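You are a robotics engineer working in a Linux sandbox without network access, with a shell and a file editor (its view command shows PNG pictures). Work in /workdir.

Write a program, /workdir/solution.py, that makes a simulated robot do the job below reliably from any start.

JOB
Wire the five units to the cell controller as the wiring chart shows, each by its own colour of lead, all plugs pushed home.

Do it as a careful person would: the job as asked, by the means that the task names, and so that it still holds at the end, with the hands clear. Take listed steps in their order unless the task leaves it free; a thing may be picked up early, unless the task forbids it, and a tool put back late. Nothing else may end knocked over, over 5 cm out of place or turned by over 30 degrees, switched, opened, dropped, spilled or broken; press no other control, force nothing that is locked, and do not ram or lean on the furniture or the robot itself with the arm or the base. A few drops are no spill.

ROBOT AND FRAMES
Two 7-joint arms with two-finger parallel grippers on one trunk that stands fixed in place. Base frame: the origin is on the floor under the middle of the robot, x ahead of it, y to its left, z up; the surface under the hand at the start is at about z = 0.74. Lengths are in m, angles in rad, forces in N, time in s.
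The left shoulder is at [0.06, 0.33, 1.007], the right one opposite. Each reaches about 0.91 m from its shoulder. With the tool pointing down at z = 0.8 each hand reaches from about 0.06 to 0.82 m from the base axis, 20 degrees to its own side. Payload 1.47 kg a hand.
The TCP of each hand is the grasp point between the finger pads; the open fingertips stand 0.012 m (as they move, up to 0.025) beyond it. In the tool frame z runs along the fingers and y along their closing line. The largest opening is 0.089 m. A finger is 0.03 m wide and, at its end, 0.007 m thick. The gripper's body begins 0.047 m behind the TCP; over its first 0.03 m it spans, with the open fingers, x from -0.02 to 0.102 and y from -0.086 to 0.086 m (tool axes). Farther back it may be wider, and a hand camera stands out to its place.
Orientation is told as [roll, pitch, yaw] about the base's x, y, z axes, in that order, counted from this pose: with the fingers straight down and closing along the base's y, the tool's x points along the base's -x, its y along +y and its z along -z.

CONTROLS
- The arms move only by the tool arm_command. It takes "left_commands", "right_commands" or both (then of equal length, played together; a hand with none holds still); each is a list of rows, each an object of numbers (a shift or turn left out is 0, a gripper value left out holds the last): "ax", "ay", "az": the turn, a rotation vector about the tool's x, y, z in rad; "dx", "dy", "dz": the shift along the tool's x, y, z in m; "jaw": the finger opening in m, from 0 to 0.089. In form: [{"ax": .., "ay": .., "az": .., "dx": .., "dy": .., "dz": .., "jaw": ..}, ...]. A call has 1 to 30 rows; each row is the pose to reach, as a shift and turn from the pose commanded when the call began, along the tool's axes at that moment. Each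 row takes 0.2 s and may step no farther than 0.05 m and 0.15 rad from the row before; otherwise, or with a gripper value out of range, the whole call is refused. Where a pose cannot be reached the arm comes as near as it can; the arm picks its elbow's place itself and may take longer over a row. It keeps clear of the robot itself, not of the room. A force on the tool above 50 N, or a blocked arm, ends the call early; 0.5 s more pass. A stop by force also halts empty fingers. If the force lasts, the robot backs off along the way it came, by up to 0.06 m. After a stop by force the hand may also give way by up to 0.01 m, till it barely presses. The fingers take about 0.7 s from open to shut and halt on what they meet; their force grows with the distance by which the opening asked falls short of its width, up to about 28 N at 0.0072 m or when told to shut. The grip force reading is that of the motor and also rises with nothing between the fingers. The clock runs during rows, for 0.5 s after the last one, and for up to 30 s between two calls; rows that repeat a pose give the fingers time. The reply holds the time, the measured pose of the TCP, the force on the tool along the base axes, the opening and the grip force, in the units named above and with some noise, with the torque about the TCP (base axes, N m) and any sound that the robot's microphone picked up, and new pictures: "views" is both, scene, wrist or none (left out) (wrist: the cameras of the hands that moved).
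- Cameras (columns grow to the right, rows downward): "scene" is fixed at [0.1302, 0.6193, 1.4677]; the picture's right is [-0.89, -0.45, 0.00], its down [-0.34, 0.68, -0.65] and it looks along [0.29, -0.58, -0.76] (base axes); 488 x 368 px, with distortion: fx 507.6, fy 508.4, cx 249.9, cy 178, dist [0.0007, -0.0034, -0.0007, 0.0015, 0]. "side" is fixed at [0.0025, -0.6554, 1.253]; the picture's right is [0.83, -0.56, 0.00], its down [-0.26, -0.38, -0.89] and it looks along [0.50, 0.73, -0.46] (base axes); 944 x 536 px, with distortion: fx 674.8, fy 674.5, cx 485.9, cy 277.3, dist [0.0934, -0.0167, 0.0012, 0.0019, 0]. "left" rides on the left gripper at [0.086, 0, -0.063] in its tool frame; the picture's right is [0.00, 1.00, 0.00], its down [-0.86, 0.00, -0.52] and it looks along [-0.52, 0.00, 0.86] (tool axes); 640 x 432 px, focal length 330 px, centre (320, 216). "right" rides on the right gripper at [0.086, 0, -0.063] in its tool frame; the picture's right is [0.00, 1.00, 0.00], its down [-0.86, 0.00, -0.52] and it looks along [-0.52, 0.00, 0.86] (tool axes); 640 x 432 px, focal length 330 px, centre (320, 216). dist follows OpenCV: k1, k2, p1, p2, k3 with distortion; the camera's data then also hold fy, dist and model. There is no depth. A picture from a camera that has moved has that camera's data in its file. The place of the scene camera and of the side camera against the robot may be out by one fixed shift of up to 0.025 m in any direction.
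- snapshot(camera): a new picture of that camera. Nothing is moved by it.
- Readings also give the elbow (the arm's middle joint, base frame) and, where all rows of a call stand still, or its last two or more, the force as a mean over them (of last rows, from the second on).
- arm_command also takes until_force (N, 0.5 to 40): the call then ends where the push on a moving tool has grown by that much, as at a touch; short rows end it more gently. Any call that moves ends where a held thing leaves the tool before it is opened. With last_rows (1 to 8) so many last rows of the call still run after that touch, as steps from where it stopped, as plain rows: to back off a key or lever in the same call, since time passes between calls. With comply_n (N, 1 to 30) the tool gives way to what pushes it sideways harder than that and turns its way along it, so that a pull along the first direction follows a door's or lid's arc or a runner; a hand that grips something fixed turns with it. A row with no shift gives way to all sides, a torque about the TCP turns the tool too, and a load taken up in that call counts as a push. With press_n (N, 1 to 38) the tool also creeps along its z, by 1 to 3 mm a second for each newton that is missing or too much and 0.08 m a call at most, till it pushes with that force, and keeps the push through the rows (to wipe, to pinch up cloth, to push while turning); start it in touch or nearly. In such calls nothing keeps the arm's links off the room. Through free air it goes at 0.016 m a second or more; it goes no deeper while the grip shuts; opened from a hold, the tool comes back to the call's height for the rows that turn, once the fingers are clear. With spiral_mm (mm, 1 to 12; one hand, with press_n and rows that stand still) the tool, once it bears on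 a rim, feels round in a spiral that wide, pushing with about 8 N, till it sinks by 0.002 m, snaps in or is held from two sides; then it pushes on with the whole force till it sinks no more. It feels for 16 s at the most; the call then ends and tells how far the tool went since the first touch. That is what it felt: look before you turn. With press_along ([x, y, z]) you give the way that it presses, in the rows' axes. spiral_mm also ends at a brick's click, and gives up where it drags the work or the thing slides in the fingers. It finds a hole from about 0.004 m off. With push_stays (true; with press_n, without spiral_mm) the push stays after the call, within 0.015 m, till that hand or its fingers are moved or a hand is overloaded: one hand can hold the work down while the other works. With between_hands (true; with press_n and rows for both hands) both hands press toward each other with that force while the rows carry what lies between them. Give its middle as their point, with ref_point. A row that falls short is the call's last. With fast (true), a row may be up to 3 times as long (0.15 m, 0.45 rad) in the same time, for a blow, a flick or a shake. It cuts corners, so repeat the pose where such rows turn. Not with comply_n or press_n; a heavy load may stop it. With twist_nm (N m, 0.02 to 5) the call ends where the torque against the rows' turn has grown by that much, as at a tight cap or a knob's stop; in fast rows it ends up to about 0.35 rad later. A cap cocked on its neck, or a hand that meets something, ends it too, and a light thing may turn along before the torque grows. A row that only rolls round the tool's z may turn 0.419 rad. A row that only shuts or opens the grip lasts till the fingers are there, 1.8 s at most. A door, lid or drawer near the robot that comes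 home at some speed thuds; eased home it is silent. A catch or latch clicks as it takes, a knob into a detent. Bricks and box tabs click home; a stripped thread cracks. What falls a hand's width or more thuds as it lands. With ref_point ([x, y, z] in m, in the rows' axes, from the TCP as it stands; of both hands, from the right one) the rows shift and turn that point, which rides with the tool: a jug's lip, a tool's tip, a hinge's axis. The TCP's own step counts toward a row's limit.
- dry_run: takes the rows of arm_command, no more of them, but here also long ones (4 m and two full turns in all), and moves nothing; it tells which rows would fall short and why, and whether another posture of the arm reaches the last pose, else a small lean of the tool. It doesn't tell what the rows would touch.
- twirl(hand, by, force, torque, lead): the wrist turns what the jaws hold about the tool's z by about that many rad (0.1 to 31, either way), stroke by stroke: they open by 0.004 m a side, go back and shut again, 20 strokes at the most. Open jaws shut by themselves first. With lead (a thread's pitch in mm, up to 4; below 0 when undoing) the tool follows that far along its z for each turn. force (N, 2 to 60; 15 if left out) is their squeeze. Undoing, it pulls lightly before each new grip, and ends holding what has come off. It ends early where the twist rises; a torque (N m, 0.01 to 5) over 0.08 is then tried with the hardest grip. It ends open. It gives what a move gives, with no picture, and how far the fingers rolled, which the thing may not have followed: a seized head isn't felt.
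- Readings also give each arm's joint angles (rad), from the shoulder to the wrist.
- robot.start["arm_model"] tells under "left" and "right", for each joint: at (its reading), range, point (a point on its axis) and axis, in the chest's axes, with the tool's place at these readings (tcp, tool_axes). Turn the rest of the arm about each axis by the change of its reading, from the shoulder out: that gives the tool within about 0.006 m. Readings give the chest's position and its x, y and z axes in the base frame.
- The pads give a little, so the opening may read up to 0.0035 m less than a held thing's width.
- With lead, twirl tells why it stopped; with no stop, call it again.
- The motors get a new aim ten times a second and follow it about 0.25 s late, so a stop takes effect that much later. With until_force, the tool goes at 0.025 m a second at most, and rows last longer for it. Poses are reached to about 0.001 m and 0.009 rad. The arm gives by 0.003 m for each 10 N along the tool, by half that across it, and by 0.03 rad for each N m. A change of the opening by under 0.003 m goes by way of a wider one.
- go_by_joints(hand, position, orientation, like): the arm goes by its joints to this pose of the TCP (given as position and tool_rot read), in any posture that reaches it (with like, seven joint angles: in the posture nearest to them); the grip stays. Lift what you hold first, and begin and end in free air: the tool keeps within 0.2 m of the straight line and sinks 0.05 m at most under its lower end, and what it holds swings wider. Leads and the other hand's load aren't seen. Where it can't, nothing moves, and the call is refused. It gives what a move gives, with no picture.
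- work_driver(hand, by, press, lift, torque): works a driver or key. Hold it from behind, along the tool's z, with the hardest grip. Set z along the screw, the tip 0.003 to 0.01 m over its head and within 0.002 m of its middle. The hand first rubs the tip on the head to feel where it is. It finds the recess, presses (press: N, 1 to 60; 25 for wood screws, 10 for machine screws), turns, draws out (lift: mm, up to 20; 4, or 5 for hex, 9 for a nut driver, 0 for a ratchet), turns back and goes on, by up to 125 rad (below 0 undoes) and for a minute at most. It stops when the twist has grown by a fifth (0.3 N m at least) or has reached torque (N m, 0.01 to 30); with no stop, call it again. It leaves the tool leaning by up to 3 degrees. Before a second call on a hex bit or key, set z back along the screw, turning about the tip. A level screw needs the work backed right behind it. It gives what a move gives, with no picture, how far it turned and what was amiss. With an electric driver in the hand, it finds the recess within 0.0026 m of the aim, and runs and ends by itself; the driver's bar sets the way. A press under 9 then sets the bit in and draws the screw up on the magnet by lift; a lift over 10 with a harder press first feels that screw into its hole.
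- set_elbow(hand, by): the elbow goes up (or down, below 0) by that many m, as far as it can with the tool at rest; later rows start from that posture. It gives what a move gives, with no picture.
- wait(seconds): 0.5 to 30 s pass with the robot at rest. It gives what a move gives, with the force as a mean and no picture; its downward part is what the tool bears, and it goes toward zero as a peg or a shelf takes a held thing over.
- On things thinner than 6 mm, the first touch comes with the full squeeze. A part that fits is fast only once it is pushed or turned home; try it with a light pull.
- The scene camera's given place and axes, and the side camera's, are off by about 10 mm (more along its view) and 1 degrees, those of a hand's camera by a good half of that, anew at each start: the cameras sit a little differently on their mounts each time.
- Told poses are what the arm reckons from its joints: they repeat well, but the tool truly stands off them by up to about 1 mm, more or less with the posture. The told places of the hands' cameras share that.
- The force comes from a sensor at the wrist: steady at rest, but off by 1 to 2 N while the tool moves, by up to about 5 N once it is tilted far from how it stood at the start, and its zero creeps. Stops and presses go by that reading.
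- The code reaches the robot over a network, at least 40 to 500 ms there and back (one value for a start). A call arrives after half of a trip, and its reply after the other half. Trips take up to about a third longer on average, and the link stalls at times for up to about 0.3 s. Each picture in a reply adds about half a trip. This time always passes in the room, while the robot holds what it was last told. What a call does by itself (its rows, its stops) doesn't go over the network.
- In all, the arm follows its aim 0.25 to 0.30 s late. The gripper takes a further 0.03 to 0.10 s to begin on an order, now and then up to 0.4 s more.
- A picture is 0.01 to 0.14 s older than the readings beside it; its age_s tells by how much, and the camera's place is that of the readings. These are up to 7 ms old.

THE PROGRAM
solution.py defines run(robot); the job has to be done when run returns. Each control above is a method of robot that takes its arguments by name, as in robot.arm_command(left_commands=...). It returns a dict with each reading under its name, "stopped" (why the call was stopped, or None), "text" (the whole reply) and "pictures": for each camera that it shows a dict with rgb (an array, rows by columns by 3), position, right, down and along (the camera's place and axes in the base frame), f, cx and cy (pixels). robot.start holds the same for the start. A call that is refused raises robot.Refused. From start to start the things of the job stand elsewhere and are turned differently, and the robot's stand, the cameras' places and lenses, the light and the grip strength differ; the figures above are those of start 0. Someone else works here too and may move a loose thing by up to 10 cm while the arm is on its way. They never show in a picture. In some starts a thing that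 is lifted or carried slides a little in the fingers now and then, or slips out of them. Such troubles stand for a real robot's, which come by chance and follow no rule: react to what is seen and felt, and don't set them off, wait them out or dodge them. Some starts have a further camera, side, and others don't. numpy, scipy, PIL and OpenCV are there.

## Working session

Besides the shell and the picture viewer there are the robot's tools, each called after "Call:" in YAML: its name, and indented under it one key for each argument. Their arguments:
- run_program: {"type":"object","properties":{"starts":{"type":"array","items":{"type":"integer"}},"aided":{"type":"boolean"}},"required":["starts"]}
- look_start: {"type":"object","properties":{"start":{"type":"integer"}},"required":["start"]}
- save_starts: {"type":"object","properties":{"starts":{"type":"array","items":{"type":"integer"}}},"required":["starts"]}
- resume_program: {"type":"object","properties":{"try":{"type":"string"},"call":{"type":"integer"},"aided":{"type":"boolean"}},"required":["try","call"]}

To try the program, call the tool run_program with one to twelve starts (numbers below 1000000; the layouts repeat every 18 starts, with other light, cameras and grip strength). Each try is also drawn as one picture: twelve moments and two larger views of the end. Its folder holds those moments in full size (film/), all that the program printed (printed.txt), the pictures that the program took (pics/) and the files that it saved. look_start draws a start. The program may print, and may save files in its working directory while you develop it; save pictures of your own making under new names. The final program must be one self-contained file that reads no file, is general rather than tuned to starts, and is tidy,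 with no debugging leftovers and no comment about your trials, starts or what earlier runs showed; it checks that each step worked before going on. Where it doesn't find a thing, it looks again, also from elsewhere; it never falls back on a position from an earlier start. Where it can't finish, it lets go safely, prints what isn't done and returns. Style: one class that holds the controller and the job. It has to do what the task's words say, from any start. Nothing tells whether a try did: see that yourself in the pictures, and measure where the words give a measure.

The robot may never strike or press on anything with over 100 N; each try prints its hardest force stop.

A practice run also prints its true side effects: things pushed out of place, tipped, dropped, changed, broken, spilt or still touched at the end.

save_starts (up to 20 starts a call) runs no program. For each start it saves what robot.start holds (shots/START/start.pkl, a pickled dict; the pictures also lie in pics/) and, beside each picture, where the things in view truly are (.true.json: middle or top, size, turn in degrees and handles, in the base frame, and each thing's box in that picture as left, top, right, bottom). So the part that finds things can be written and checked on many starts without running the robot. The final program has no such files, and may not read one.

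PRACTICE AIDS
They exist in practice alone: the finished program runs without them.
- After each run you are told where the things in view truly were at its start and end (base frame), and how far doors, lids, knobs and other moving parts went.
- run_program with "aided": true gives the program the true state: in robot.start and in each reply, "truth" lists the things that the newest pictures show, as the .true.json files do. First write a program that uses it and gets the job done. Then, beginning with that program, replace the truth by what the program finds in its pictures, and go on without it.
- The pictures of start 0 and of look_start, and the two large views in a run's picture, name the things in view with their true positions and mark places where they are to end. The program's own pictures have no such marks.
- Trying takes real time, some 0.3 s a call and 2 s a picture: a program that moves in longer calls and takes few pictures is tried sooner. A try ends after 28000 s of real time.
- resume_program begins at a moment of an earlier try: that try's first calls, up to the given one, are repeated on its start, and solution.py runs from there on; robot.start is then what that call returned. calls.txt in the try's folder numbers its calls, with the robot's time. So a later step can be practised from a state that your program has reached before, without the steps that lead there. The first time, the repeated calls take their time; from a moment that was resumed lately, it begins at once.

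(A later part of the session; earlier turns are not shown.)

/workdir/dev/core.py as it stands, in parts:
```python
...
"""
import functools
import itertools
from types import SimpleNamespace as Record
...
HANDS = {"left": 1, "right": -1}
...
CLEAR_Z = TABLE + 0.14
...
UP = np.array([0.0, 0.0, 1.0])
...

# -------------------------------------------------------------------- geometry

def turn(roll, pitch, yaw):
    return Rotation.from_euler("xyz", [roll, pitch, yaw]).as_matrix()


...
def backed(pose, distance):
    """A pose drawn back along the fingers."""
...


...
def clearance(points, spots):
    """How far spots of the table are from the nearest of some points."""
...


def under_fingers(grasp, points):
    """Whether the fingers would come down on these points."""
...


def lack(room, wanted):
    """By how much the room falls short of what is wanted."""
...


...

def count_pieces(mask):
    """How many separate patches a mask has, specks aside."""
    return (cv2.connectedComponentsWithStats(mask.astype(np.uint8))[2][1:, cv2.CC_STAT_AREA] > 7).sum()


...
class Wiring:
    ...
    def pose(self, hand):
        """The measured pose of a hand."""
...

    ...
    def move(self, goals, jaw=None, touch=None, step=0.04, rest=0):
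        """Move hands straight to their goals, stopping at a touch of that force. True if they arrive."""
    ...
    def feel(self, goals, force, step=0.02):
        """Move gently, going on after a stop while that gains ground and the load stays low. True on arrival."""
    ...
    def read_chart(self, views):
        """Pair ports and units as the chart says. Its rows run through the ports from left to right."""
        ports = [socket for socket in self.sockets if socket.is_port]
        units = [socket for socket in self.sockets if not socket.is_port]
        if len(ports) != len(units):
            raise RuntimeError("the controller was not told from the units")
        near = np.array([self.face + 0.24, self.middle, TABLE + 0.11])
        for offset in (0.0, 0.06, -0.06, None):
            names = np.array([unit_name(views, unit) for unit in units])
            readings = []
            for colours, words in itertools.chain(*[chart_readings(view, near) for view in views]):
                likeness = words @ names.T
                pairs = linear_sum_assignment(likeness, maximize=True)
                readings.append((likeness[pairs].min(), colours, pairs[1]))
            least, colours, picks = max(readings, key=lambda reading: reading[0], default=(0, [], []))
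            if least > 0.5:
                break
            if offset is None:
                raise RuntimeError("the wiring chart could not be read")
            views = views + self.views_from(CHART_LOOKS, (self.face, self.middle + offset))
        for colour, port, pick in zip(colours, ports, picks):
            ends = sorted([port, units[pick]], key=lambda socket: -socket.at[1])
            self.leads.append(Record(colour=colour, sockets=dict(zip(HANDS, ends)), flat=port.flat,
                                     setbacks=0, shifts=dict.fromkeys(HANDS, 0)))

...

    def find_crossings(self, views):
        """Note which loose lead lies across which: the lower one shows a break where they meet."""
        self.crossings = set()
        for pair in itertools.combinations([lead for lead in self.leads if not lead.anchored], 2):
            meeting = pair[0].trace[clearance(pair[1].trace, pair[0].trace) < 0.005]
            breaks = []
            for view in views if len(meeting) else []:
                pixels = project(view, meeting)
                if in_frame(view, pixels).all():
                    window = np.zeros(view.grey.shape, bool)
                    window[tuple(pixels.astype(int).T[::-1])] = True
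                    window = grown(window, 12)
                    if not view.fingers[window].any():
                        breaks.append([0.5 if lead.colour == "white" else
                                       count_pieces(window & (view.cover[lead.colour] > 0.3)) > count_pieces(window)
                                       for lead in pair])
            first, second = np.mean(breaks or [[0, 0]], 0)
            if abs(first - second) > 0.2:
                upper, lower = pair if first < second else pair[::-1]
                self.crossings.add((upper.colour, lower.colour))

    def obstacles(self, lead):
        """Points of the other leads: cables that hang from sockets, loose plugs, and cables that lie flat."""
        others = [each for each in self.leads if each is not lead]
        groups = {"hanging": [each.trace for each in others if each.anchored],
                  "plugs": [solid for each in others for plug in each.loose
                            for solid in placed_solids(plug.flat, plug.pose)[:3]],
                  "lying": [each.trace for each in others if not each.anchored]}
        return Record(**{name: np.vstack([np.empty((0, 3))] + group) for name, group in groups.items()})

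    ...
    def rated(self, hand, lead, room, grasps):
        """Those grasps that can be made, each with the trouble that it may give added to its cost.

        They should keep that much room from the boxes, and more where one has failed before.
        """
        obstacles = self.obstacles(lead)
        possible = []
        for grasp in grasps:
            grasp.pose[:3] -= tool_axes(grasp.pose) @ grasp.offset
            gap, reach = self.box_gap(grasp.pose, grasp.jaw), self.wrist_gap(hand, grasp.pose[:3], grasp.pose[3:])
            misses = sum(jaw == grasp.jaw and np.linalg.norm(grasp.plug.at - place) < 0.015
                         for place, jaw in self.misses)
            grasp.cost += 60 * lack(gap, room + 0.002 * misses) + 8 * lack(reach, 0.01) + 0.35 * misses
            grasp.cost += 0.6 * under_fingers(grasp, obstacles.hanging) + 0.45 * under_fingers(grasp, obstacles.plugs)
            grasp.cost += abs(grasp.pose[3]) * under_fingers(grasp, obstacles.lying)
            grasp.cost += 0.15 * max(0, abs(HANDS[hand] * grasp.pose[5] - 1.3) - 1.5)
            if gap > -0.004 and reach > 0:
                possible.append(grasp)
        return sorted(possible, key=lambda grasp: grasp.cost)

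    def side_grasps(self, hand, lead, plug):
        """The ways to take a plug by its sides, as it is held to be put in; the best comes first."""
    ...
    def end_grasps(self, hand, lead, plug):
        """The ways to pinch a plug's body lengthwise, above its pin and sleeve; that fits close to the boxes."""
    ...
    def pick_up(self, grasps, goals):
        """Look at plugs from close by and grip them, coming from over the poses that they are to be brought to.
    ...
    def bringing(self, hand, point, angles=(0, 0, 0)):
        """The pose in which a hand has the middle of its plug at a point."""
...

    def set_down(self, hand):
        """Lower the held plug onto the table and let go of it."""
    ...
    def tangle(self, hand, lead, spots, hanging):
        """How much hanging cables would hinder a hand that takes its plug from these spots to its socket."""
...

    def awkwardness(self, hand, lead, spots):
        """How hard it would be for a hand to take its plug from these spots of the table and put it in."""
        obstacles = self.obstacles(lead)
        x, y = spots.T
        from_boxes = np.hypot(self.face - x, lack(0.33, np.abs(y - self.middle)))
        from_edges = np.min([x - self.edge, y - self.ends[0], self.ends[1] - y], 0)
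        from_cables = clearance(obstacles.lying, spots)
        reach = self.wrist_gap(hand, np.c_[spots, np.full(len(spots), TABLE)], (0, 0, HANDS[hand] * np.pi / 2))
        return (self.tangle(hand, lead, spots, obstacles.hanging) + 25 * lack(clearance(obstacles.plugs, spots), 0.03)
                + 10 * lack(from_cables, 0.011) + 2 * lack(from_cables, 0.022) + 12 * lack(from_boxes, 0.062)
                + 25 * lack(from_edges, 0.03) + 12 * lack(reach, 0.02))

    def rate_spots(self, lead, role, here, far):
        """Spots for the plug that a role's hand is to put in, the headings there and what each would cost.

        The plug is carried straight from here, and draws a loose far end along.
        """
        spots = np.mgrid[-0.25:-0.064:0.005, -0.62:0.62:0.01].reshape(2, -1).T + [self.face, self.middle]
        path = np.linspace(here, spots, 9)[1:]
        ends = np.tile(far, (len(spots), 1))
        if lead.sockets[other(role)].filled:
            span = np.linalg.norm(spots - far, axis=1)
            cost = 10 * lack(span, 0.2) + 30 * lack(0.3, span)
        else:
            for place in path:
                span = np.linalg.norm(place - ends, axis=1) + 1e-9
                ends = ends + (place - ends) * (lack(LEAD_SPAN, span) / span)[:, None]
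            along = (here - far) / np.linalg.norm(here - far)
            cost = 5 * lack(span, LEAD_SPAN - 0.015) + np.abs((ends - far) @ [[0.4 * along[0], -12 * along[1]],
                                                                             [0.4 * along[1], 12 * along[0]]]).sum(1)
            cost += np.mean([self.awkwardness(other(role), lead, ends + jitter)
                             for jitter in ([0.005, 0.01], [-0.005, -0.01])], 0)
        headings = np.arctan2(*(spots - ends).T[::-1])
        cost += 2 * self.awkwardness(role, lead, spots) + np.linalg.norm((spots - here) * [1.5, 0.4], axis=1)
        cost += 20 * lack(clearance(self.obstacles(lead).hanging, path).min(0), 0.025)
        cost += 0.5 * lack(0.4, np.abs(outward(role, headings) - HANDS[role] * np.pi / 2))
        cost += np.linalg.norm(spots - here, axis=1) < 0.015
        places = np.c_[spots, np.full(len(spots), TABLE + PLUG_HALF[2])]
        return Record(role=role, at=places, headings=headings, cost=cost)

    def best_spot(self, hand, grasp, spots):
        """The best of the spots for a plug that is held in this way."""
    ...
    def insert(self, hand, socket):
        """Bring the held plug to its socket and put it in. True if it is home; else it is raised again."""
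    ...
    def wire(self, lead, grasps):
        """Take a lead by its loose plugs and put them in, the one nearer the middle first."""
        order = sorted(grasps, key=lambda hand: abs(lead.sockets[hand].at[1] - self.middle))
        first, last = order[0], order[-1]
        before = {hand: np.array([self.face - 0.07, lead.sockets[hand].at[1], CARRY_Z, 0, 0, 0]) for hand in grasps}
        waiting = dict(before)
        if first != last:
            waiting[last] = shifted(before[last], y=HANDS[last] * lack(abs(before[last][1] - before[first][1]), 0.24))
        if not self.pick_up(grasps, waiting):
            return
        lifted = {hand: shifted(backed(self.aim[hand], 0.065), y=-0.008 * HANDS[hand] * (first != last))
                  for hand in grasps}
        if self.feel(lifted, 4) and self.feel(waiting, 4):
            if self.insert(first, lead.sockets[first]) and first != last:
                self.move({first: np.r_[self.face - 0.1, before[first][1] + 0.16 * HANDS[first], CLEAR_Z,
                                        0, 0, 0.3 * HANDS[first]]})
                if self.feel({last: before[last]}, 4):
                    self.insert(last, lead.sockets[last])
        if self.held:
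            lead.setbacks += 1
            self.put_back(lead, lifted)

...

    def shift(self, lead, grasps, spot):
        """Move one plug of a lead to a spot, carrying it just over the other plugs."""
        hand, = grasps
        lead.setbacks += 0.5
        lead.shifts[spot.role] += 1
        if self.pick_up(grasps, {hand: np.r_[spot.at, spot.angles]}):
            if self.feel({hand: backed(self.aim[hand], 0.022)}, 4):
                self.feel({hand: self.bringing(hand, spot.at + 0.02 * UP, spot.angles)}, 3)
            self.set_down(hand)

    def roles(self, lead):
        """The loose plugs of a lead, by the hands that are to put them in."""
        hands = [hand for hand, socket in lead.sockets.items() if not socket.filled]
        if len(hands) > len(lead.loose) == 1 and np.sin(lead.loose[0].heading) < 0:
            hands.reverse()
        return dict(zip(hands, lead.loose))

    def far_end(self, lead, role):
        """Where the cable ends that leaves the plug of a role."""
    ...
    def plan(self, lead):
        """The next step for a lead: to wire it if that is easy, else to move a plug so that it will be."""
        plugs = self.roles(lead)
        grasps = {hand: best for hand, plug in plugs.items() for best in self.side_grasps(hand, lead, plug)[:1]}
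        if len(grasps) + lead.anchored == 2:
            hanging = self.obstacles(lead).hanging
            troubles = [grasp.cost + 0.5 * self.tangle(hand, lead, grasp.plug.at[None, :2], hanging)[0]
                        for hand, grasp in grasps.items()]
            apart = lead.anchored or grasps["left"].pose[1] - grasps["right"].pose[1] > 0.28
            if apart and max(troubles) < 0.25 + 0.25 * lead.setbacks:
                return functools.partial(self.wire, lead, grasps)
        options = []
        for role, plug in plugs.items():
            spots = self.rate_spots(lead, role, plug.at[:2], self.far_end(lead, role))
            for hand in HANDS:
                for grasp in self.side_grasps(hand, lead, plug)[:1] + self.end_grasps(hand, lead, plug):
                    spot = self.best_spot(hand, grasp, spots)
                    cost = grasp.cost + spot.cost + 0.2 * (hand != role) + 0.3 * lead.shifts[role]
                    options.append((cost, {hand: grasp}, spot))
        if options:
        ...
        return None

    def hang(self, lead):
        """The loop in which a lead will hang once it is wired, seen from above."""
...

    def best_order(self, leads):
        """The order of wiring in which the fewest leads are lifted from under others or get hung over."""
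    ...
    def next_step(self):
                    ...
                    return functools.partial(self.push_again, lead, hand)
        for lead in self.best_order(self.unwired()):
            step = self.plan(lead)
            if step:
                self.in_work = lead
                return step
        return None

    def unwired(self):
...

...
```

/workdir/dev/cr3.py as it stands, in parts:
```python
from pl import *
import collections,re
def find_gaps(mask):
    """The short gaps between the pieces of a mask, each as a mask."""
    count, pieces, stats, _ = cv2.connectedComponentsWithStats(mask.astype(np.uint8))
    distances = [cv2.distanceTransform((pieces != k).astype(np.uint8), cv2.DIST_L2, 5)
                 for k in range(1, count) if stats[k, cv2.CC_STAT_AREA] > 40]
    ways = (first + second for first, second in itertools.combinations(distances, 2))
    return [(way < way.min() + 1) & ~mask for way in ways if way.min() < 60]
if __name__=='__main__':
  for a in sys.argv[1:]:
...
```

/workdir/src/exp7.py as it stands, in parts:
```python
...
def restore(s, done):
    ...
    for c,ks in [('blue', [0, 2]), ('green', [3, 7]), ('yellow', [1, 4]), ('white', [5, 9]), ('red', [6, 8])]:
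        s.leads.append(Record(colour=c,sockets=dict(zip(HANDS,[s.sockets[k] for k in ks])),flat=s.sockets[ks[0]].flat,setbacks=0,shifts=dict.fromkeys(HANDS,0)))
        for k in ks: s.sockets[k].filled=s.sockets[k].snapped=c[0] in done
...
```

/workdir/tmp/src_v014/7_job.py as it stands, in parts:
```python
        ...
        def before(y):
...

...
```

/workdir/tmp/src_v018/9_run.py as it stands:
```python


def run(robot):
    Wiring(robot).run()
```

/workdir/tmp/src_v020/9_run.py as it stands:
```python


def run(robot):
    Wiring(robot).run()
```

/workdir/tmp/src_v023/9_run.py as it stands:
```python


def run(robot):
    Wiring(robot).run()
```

View /workdir/tmp/a.png

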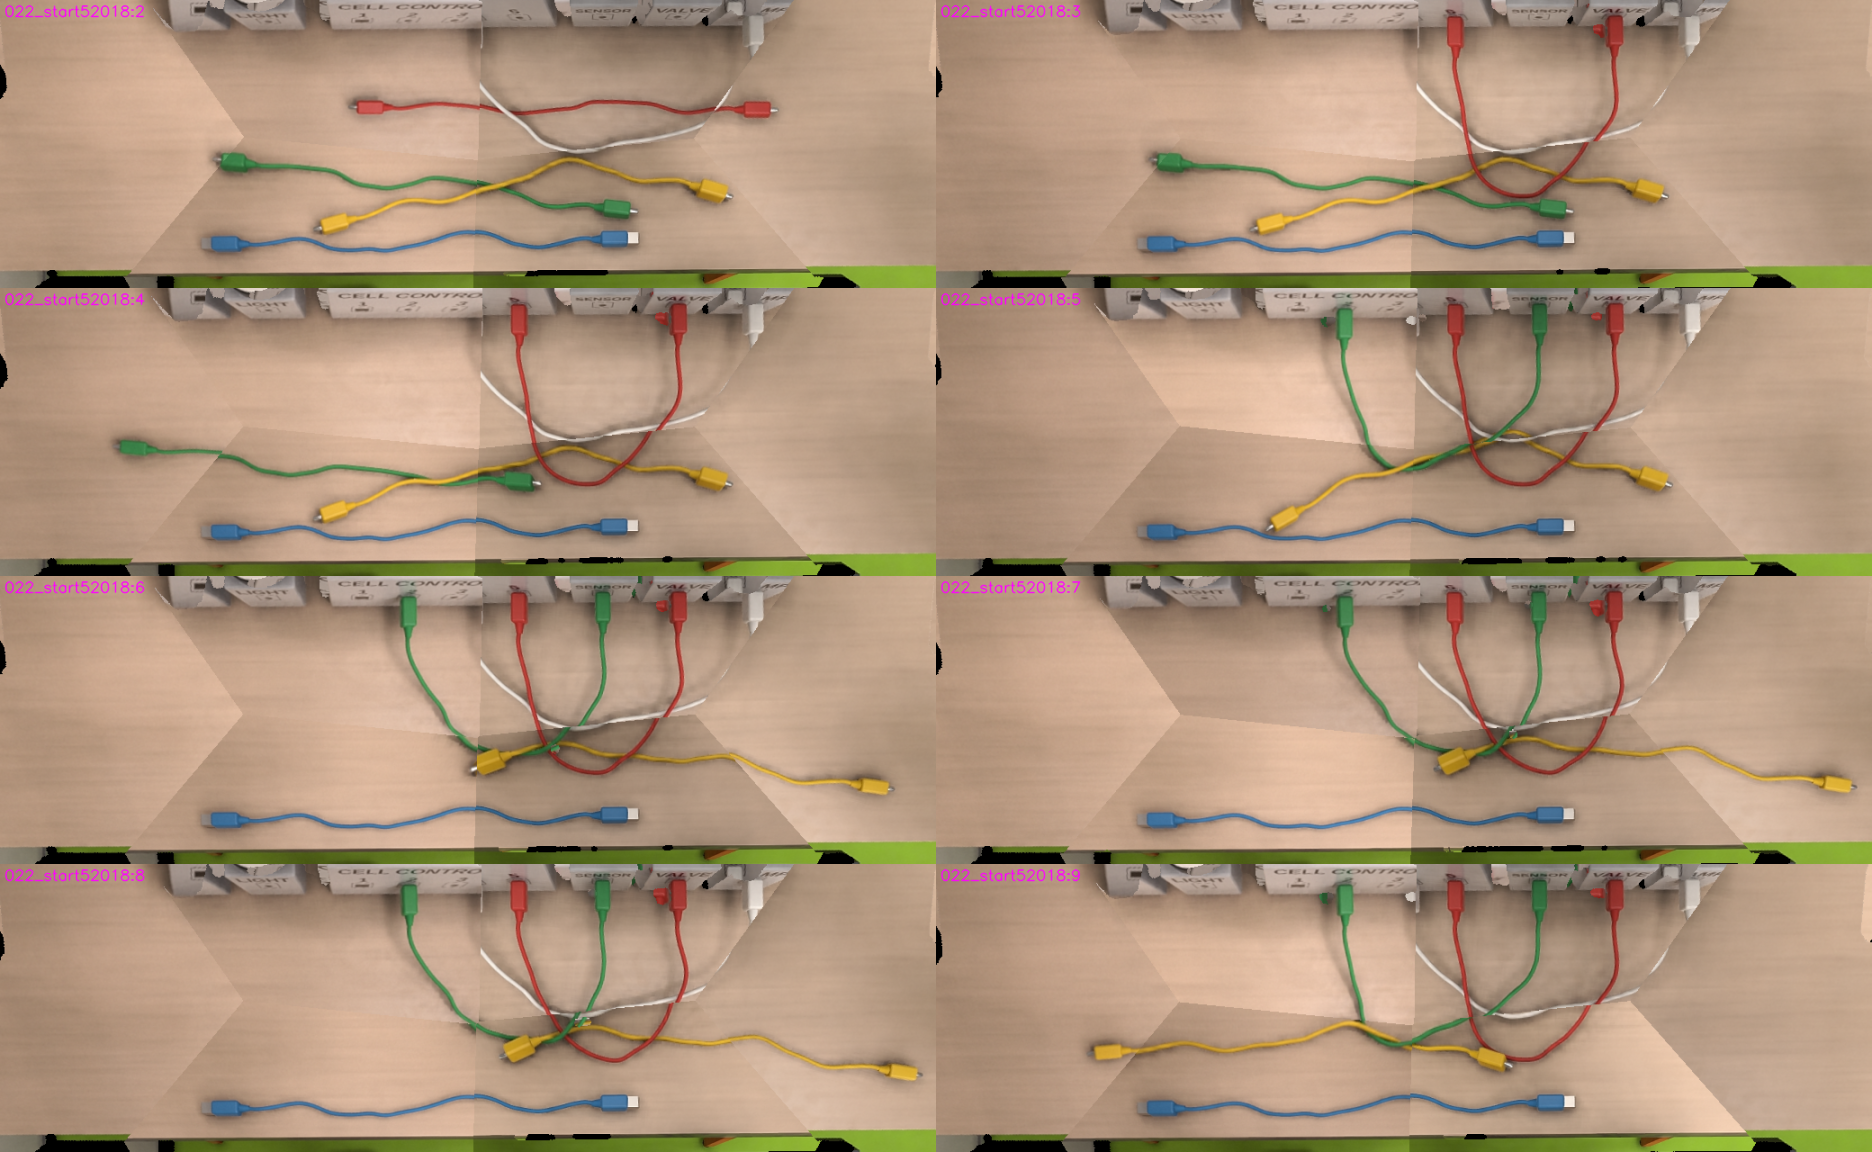

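```bash
cd /workdir; cp -r src tmp/src_v026; cp dev/core.py dev/core_old.py; python3 - <<'E'
def sub(f,a,b):
    s=open(f).read(); assert s.count(a)==1,(f,a); open(f,'w').write(s.replace(a,b))
def cut(f,a,z,b):
    s=open(f).read(); i=s.index(a); j=s.index(z,i); open(f,'w').write(s[:i]+b+s[j:])
sub('src/0_head.py','import functools\n','import collections\nimport functools\n')
cut('src/0_head.py','def count_pieces','\n\n# ------', '''def find_gaps(mask):
    """The short gaps between the pieces of a mask, each as a mask."""
    count, pieces, stats, _ = cv2.connectedComponentsWithStats(mask.astype(np.uint8))
    distances = [cv2.distanceTransform((pieces != piece).astype(np.uint8), cv2.DIST_L2, 5)
                 for piece in range(1, count) if stats[piece, cv2.CC_STAT_AREA] > 40]
    ways = (first + second for first, second in itertools.combinations(distances, 2))
    return [(way < way.min() + 1) & ~mask for way in ways if way.min() < 80]
''')
cut('src/5_table.py','    def find_crossings','    def obstacles','''    def find_crossings(self, views):
        """Note which loose lead lies across which: the upper one's colour fills a gap in the lower one."""
        colours = [lead.colour for lead in self.leads if not lead.anchored]
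        votes = collections.Counter()
        for view, lower in itertools.product(views, colours):
            gaps = [gap for gap in find_gaps(view.cover[lower] > 0.3) if view.bare[gap].sum() < 0.3 * gap.sum()]
            votes.update((upper, lower) for upper in colours
                         if upper != lower and any(view.cover[upper][gap].mean() > 0.2 for gap in gaps))
        self.crossings = {pair for pair, count in votes.items() if count > len(views) / 3}

''')
sub('src/6_hands.py','''            grasp.cost += 0.6 * under_fingers(grasp, obstacles.hanging) + 0.45 * under_fingers(grasp, obstacles.plugs)
''','''            axis = grasp.plug.at + np.outer(np.linspace(-0.026, 0.026, 27), turn(*grasp.plug.pose[3:])[:, 0])
            raised = np.r_[obstacles.hanging, obstacles.lying[clearance(axis, obstacles.lying) < 0.003]]
            grasp.cost += 0.6 * under_fingers(grasp, raised) + 0.45 * under_fingers(grasp, obstacles.plugs)
''')
sub('src/6_hands.py','''        return (self.tangle(hand, lead, spots, obstacles.hanging) + 25''','''        loops = np.vstack([obstacles.hanging[:, :2]] + [self.hang(earlier) for earlier in lead.earlier])
        return (self.tangle(hand, lead, spots, loops) + 25''')
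sub('src/6_hands.py','''        headings = np.arctan2(*(spots - ends).T[::-1])
''','''        for earlier in lead.earlier:
            cost += 50 * lack(clearance(earlier.trace, np.linspace(ends, spots, 30)).min(0), 0.018)
        headings = np.arctan2(*(spots - ends).T[::-1])
''')
sub('src/4_chart.py','setbacks=0, shifts=dict.fromkeys(HANDS, 0)))','earlier=[], setbacks=0, snagged=False, shifts=dict.fromkeys(HANDS, 0)))')
sub('src/7_job.py','''        if self.feel(lifted, 4) and self.feel(waiting, 4):
            if self.insert(first, lead.sockets[first]) and first != last:
                self.move({first: np.r_[self.face - 0.1, before[first][1] + 0.16 * HANDS[first], CLEAR_Z,
                                        0, 0, 0.3 * HANDS[first]]})
                if self.feel({last: before[last]}, 4):
                    self.insert(last, lead.sockets[last])
''','''        if not (self.feel(lifted, 4) and self.feel(waiting, 4)):
            lead.snagged = all(map(self.holds, grasps))
        elif self.insert(first, lead.sockets[first]) and first != last:
            self.move({first: np.r_[self.face - 0.1, before[first][1] + 0.16 * HANDS[first], CLEAR_Z,
                                    0, 0, 0.3 * HANDS[first]]})
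            if self.feel({last: before[last]}, 4):
                self.insert(last, lead.sockets[last])
''')
cut('src/7_job.py','    def shift(self','    def roles','''    def shift(self, lead, grasps, spot):
        """Move one plug of a lead to a spot, carrying it just over the other plugs."""
        hand, = grasps
        lead.setbacks += 0.5 * (not lead.earlier)
        lead.shifts[spot.role] += 1
        lead.snagged = False
        if self.pick_up(grasps, {hand: np.r_[spot.at, spot.angles]}):
            if not (self.feel({hand: backed(self.aim[hand], 0.022)}, 4)
                    and self.feel({hand: self.bringing(hand, spot.at + 0.02 * UP, spot.angles)}, 3)):
                lead.shifts[spot.role] += 2
            self.set_down(hand)

''')
cut('src/7_job.py','            if apart and max(troubles)','    def hang','''            if apart and not lead.snagged and max(troubles) < 0.25 + 0.25 * lead.setbacks:
                return functools.partial(self.wire, lead, grasps)
        return self.plan_shift(lead, np.inf)

    def plan_shift(self, lead, limit):
        """The best step that moves a plug of a lead to a better spot, if it costs less than the limit."""
        step = None
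        for role, plug in self.roles(lead).items():
            spots = self.rate_spots(lead, role, plug.at[:2], self.far_end(lead, role))
            for hand in HANDS:
                for grasp in self.side_grasps(hand, lead, plug)[:1] + self.end_grasps(hand, lead, plug):
                    spot = self.best_spot(hand, grasp, spots)
                    cost = grasp.cost + spot.cost + 0.2 * (hand != role) + 0.3 * lead.shifts[role]
                    if cost < limit:
                        step, limit = functools.partial(self.shift, lead, {hand: grasp}, spot), cost
        return step

    def plan_clearing(self, first, later):
        """A step that moves a later lead away while that is easy, if it lies across the first or in its loop."""
        for lead in later:
            trapped = any(self.tangle(hand, lead, plug.at[None, :2], self.hang(first))[0] > 0.5
                          for hand, plug in self.roles(lead).items())
            free = not lead.anchored and all(lower != lead.colour for _, lower in self.crossings)
            if free and (trapped or (lead.colour, first.colour) in self.crossings):
                step = self.plan_shift(lead, 1.2)
                if step:
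                    return step
        return None

''')
sub('src/7_job.py','''        for lead in self.best_order(self.unwired()):
            step = self.plan(lead)
            if step:
                self.in_work = lead
                return step
''','''        order = self.best_order(self.unwired())
        while order:
            for rank, lead in enumerate(order):
                lead.earlier = order[:rank]
            self.in_work, *order = order
            step = self.plan(self.in_work)
            if step:
                return self.plan_clearing(self.in_work, order) or step
''')
sub('dev/pl.py','setbacks=0,shifts','earlier=[],snagged=False,setbacks=0,shifts')
sub('src/exp7.py','setbacks=0,shifts','earlier=[],snagged=False,setbacks=0,shifts')
E
./build.sh; cat dev/hard.py | head -20; cd dev; python3 pl.py 022_start52018:0 022_start52018:2:0000010001 026_start8109:7:0001010101 019_start2026 026_start8102:3 026_start8102:5:0001001110 026_start8103:0 026_start8108:0 026_start8100 026_start8113 018_start2009 018_start2013 014_start14
```

```text
1256 ../solution.py
import sys,json; sys.path.insert(0,'/workdir/dev')
from core import *
LAY={0:(.455,.05),1:(.455,0),2:(.555,0),3:(.505,-.05),4:(.555,-.05),5:(.455,0),6:(.455,0),7:(.455,-.05),8:(.455,0),9:(.455,0),10:(.555,0),11:(.505,.05),12:(.455,0),13:(.455,.1),14:(.455,0),15:(.455,.1),16:(.455,0),17:(.505,.05)}
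OFF=[0.27,0.185,0.092,0.046,0,-0.046,-0.092,-0.175,-0.25,-0.325]
def fake(s):
    w=Wiring.__new__(Wiring); fx,y=LAY[s]
    w.sockets=[Record(at=np.array([fx,y+o,0.78]),is_port=abs(o)<0.1,flat=k in(0,2),filled=False) for k,o in enumerate(OFF)]
    w.face,w.middle=fx,y-0.0275
    return w
if __name__=='__main__':
  for s in range(18):
    w=fake(s); T={}
    for c in('scene','left','right','side'):
        try: t=json.load(open(f'/workdir/shots/{s}/pics/000_{c}.true.json'))['things']
        except: continue
        for p in t:
            if 'plug' in p['name']: T[(p['name'].split()[0],abs(p['yaw'])<90)]=p
    out=[]
    for c in('blue','green','yellow','white','red'):
        r=[]
022_start52018:0 12.2 0.5 ['yg'] shift white right end r0 l-0.35 c0.08 (38,-250) to (65,-250) y0.01 c0.04 ['b(241,268)', 'b(235,-162)', 'g(150,260)', 'g(202,-165)', 'y(218,148)', 'y(182,-270)', 'w(70,179)', 'w(38,-250)', 'r(88,109)', 'r(91,-320)']
022_start52018:2:0000010001 11.0 1.2 ['yg'] shift yellow left end r-0 l0.35 c0.12 (218,148) to (240,530) y0.07 c0.35 ['b(241,268)', 'b(235,-162)', 'g(149,260)', 'g(202,-165)', 'y(218,148)', 'y(182,-270)', 'r(88,109)', 'r(91,-320)']
026_start8109:7:0001010101 10.1 2.5 ['by'] shift blue right side r0 l0.00 c0.00 (185,-149) to (200,-200) y-1.54 c0.28 ['b(217,278)', 'b(185,-149)', 'y(155,277)', 'y(237,-143)', 'r(179,156)', 'r(111,-269)']
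019_start2026 10.7 2.4 ['yb'] shift yellow right side r0 l0.00 c0.00 (100,-311) to (200,-310) y-1.60 c0.22 ['b(163,354)', 'b(202,-74)', 'g(59,358)', 'g(40,-71)', 'y(188,109)', 'y(100,-311)', 'w(76,171)', 'w(34,-256)', 'r(22,253)', 'r(18,-177)']
026_start8102:3 10.4 1.3 ['bw', 'rg', 'ry', 'yg'] shift blue left side r0 l0.00 c0.00 (71,273) to (155,440) y1.72 c0.43 ['b(71,273)', 'b(75,-155)', 'g(174,191)', 'g(99,-229)', 'y(121,194)', 'y(171,-228)', 'w(107,308)', 'w(32,-115)', 'r(166,253)', 'r(145,-173)']
026_start8102:5:0001001110 10.6 0.6 ['bw'] shift blue left side r0 l0.00 c0.00 (70,273) to (70,430) y1.56 c0.17 ['b(70,273)', 'b(75,-155)', 'y(120,191)', 'y(173,-230)', 'w(106,308)', 'w(32,-115)']
026_start8103:0 10.6 0.1 ['ry', 'yg'] wire white left side r0 l0.00 c0.00 (84,245) right side r0 l0.00 c0.00 (70,-185) ['b(168,367)', 'b(219,-61)', 'g(120,287)', 'g(183,-132)', 'y(173,118)', 'y(71,-295)', 'w(84,245)', 'w(70,-185)', 'r(96,160)', 'r(162,-262)']
026_start8108:0 12.0 0.1 ['yg'] wire white left side r0 l0.00 c0.00 (66,210) right side r0 l0.00 c0.08 (60,-220) ['b(208,338)', 'b(239,-91)', 'g(135,230)', 'g(152,-195)', 'y(61,322)', 'y(172,-92)', 'w(66,210)', 'w(60,-220)', 'r(15,94)', 'r(43,-335)']
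026_start8100 7.7 1.4 [] shift yellow right side r0 l0.00 c0.00 (169,-267) to (200,-250) y-1.64 c0.17 ['b(238,237)', 'b(226,-192)', 'g(113,290)', 'g(119,-136)', 'y(170,161)', 'y(169,-267)', 'w(76,271)', 'w(35,-156)', 'r(99,175)', 'r(77,-253)']
026_start8113 11.5 1.5 [] shift yellow right side r0 l0.00 c0.00 (176,-270) to (200,-280) y-1.58 c0.04 ['b(233,234)', 'b(229,-196)', 'g(123,281)', 'g(126,-148)', 'y(195,159)', 'y(176,-270)', 'w(52,274)', 'w(42,-156)', 'r(25,126)', 'r(44,-302)']
018_start2009 9.2 0.3 ['yb'] shift white left end r-0 l-0.35 c0.14 (10,244) to (65,230) y0.08 c0.44 ['b(198,356)', 'b(225,-74)', 'g(153,277)', 'g(136,-153)', 'y(213,274)', 'y(173,-155)', 'w(10,244)', 'w(33,-186)', 'r(31,144)', 'r(136,-272)']
018_start2013 9.3 2.6 [] shift yellow right side r0 l0.00 c0.00 (168,-252) to (200,-280) y-1.66 c0.08 ['b(216,217)', 'b(223,-213)', 'g(124,345)', 'g(113,-83)', 'y(159,178)', 'y(168,-252)', 'w(48,156)', 'w(113,-269)', 'r(20,324)', 'r(40,-106)']
014_start14 8.8 0.2 ['by'] shift red left end r-0 l-0.35 c0.14 (8,127) to (65,120) y0.10 c0.58 ['b(194,154)', 'b(223,-275)', 'g(123,339)', 'g(121,-88)', 'y(208,287)', 'y(193,-141)', 'w(97,257)', 'w(33,-168)', 'r(8,127)', 'r(21,-303)']
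```

```bash
cd /workdir && ls && wc -l src/*.py solution.py && cat build.sh
```

```text
__pycache__
build.sh
dev
lg.sh
montage.py
pics
runs
shots
sm.sh
solution.py
src
start0
tmp
tr.py
   294 src/0_head.py
   117 src/1_vision.py
   136 src/2_motion.py
    55 src/3_survey.py
    25 src/4_chart.py
   176 src/5_table.py
   244 src/6_hands.py
   205 src/7_job.py
     4 src/9_run.py
    43 src/devbase.py
    20 src/exp1.py
    88 src/exp2.py
    46 src/exp3.py
    55 src/exp4.py
    20 src/exp5.py
    83 src/exp6.py
    63 src/exp7.py
    75 src/exp8.py
    12 src/exp9.py
  1256 solution.py
  3017 total
#!/bin/bash
# usage: build.sh [experiment]   (no argument: the final program)
cd /workdir/src
if [ -z "$1" ]; then cat [0-8]_*.py 9_run.py > ../solution.py; else cat [0-8]_*.py devbase.py "$1" > ../solution.py; fi
cat [0-8]_*.py > ../dev/core.py
python3 -m py_compile ../solution.py && wc -l ../solution.py
```

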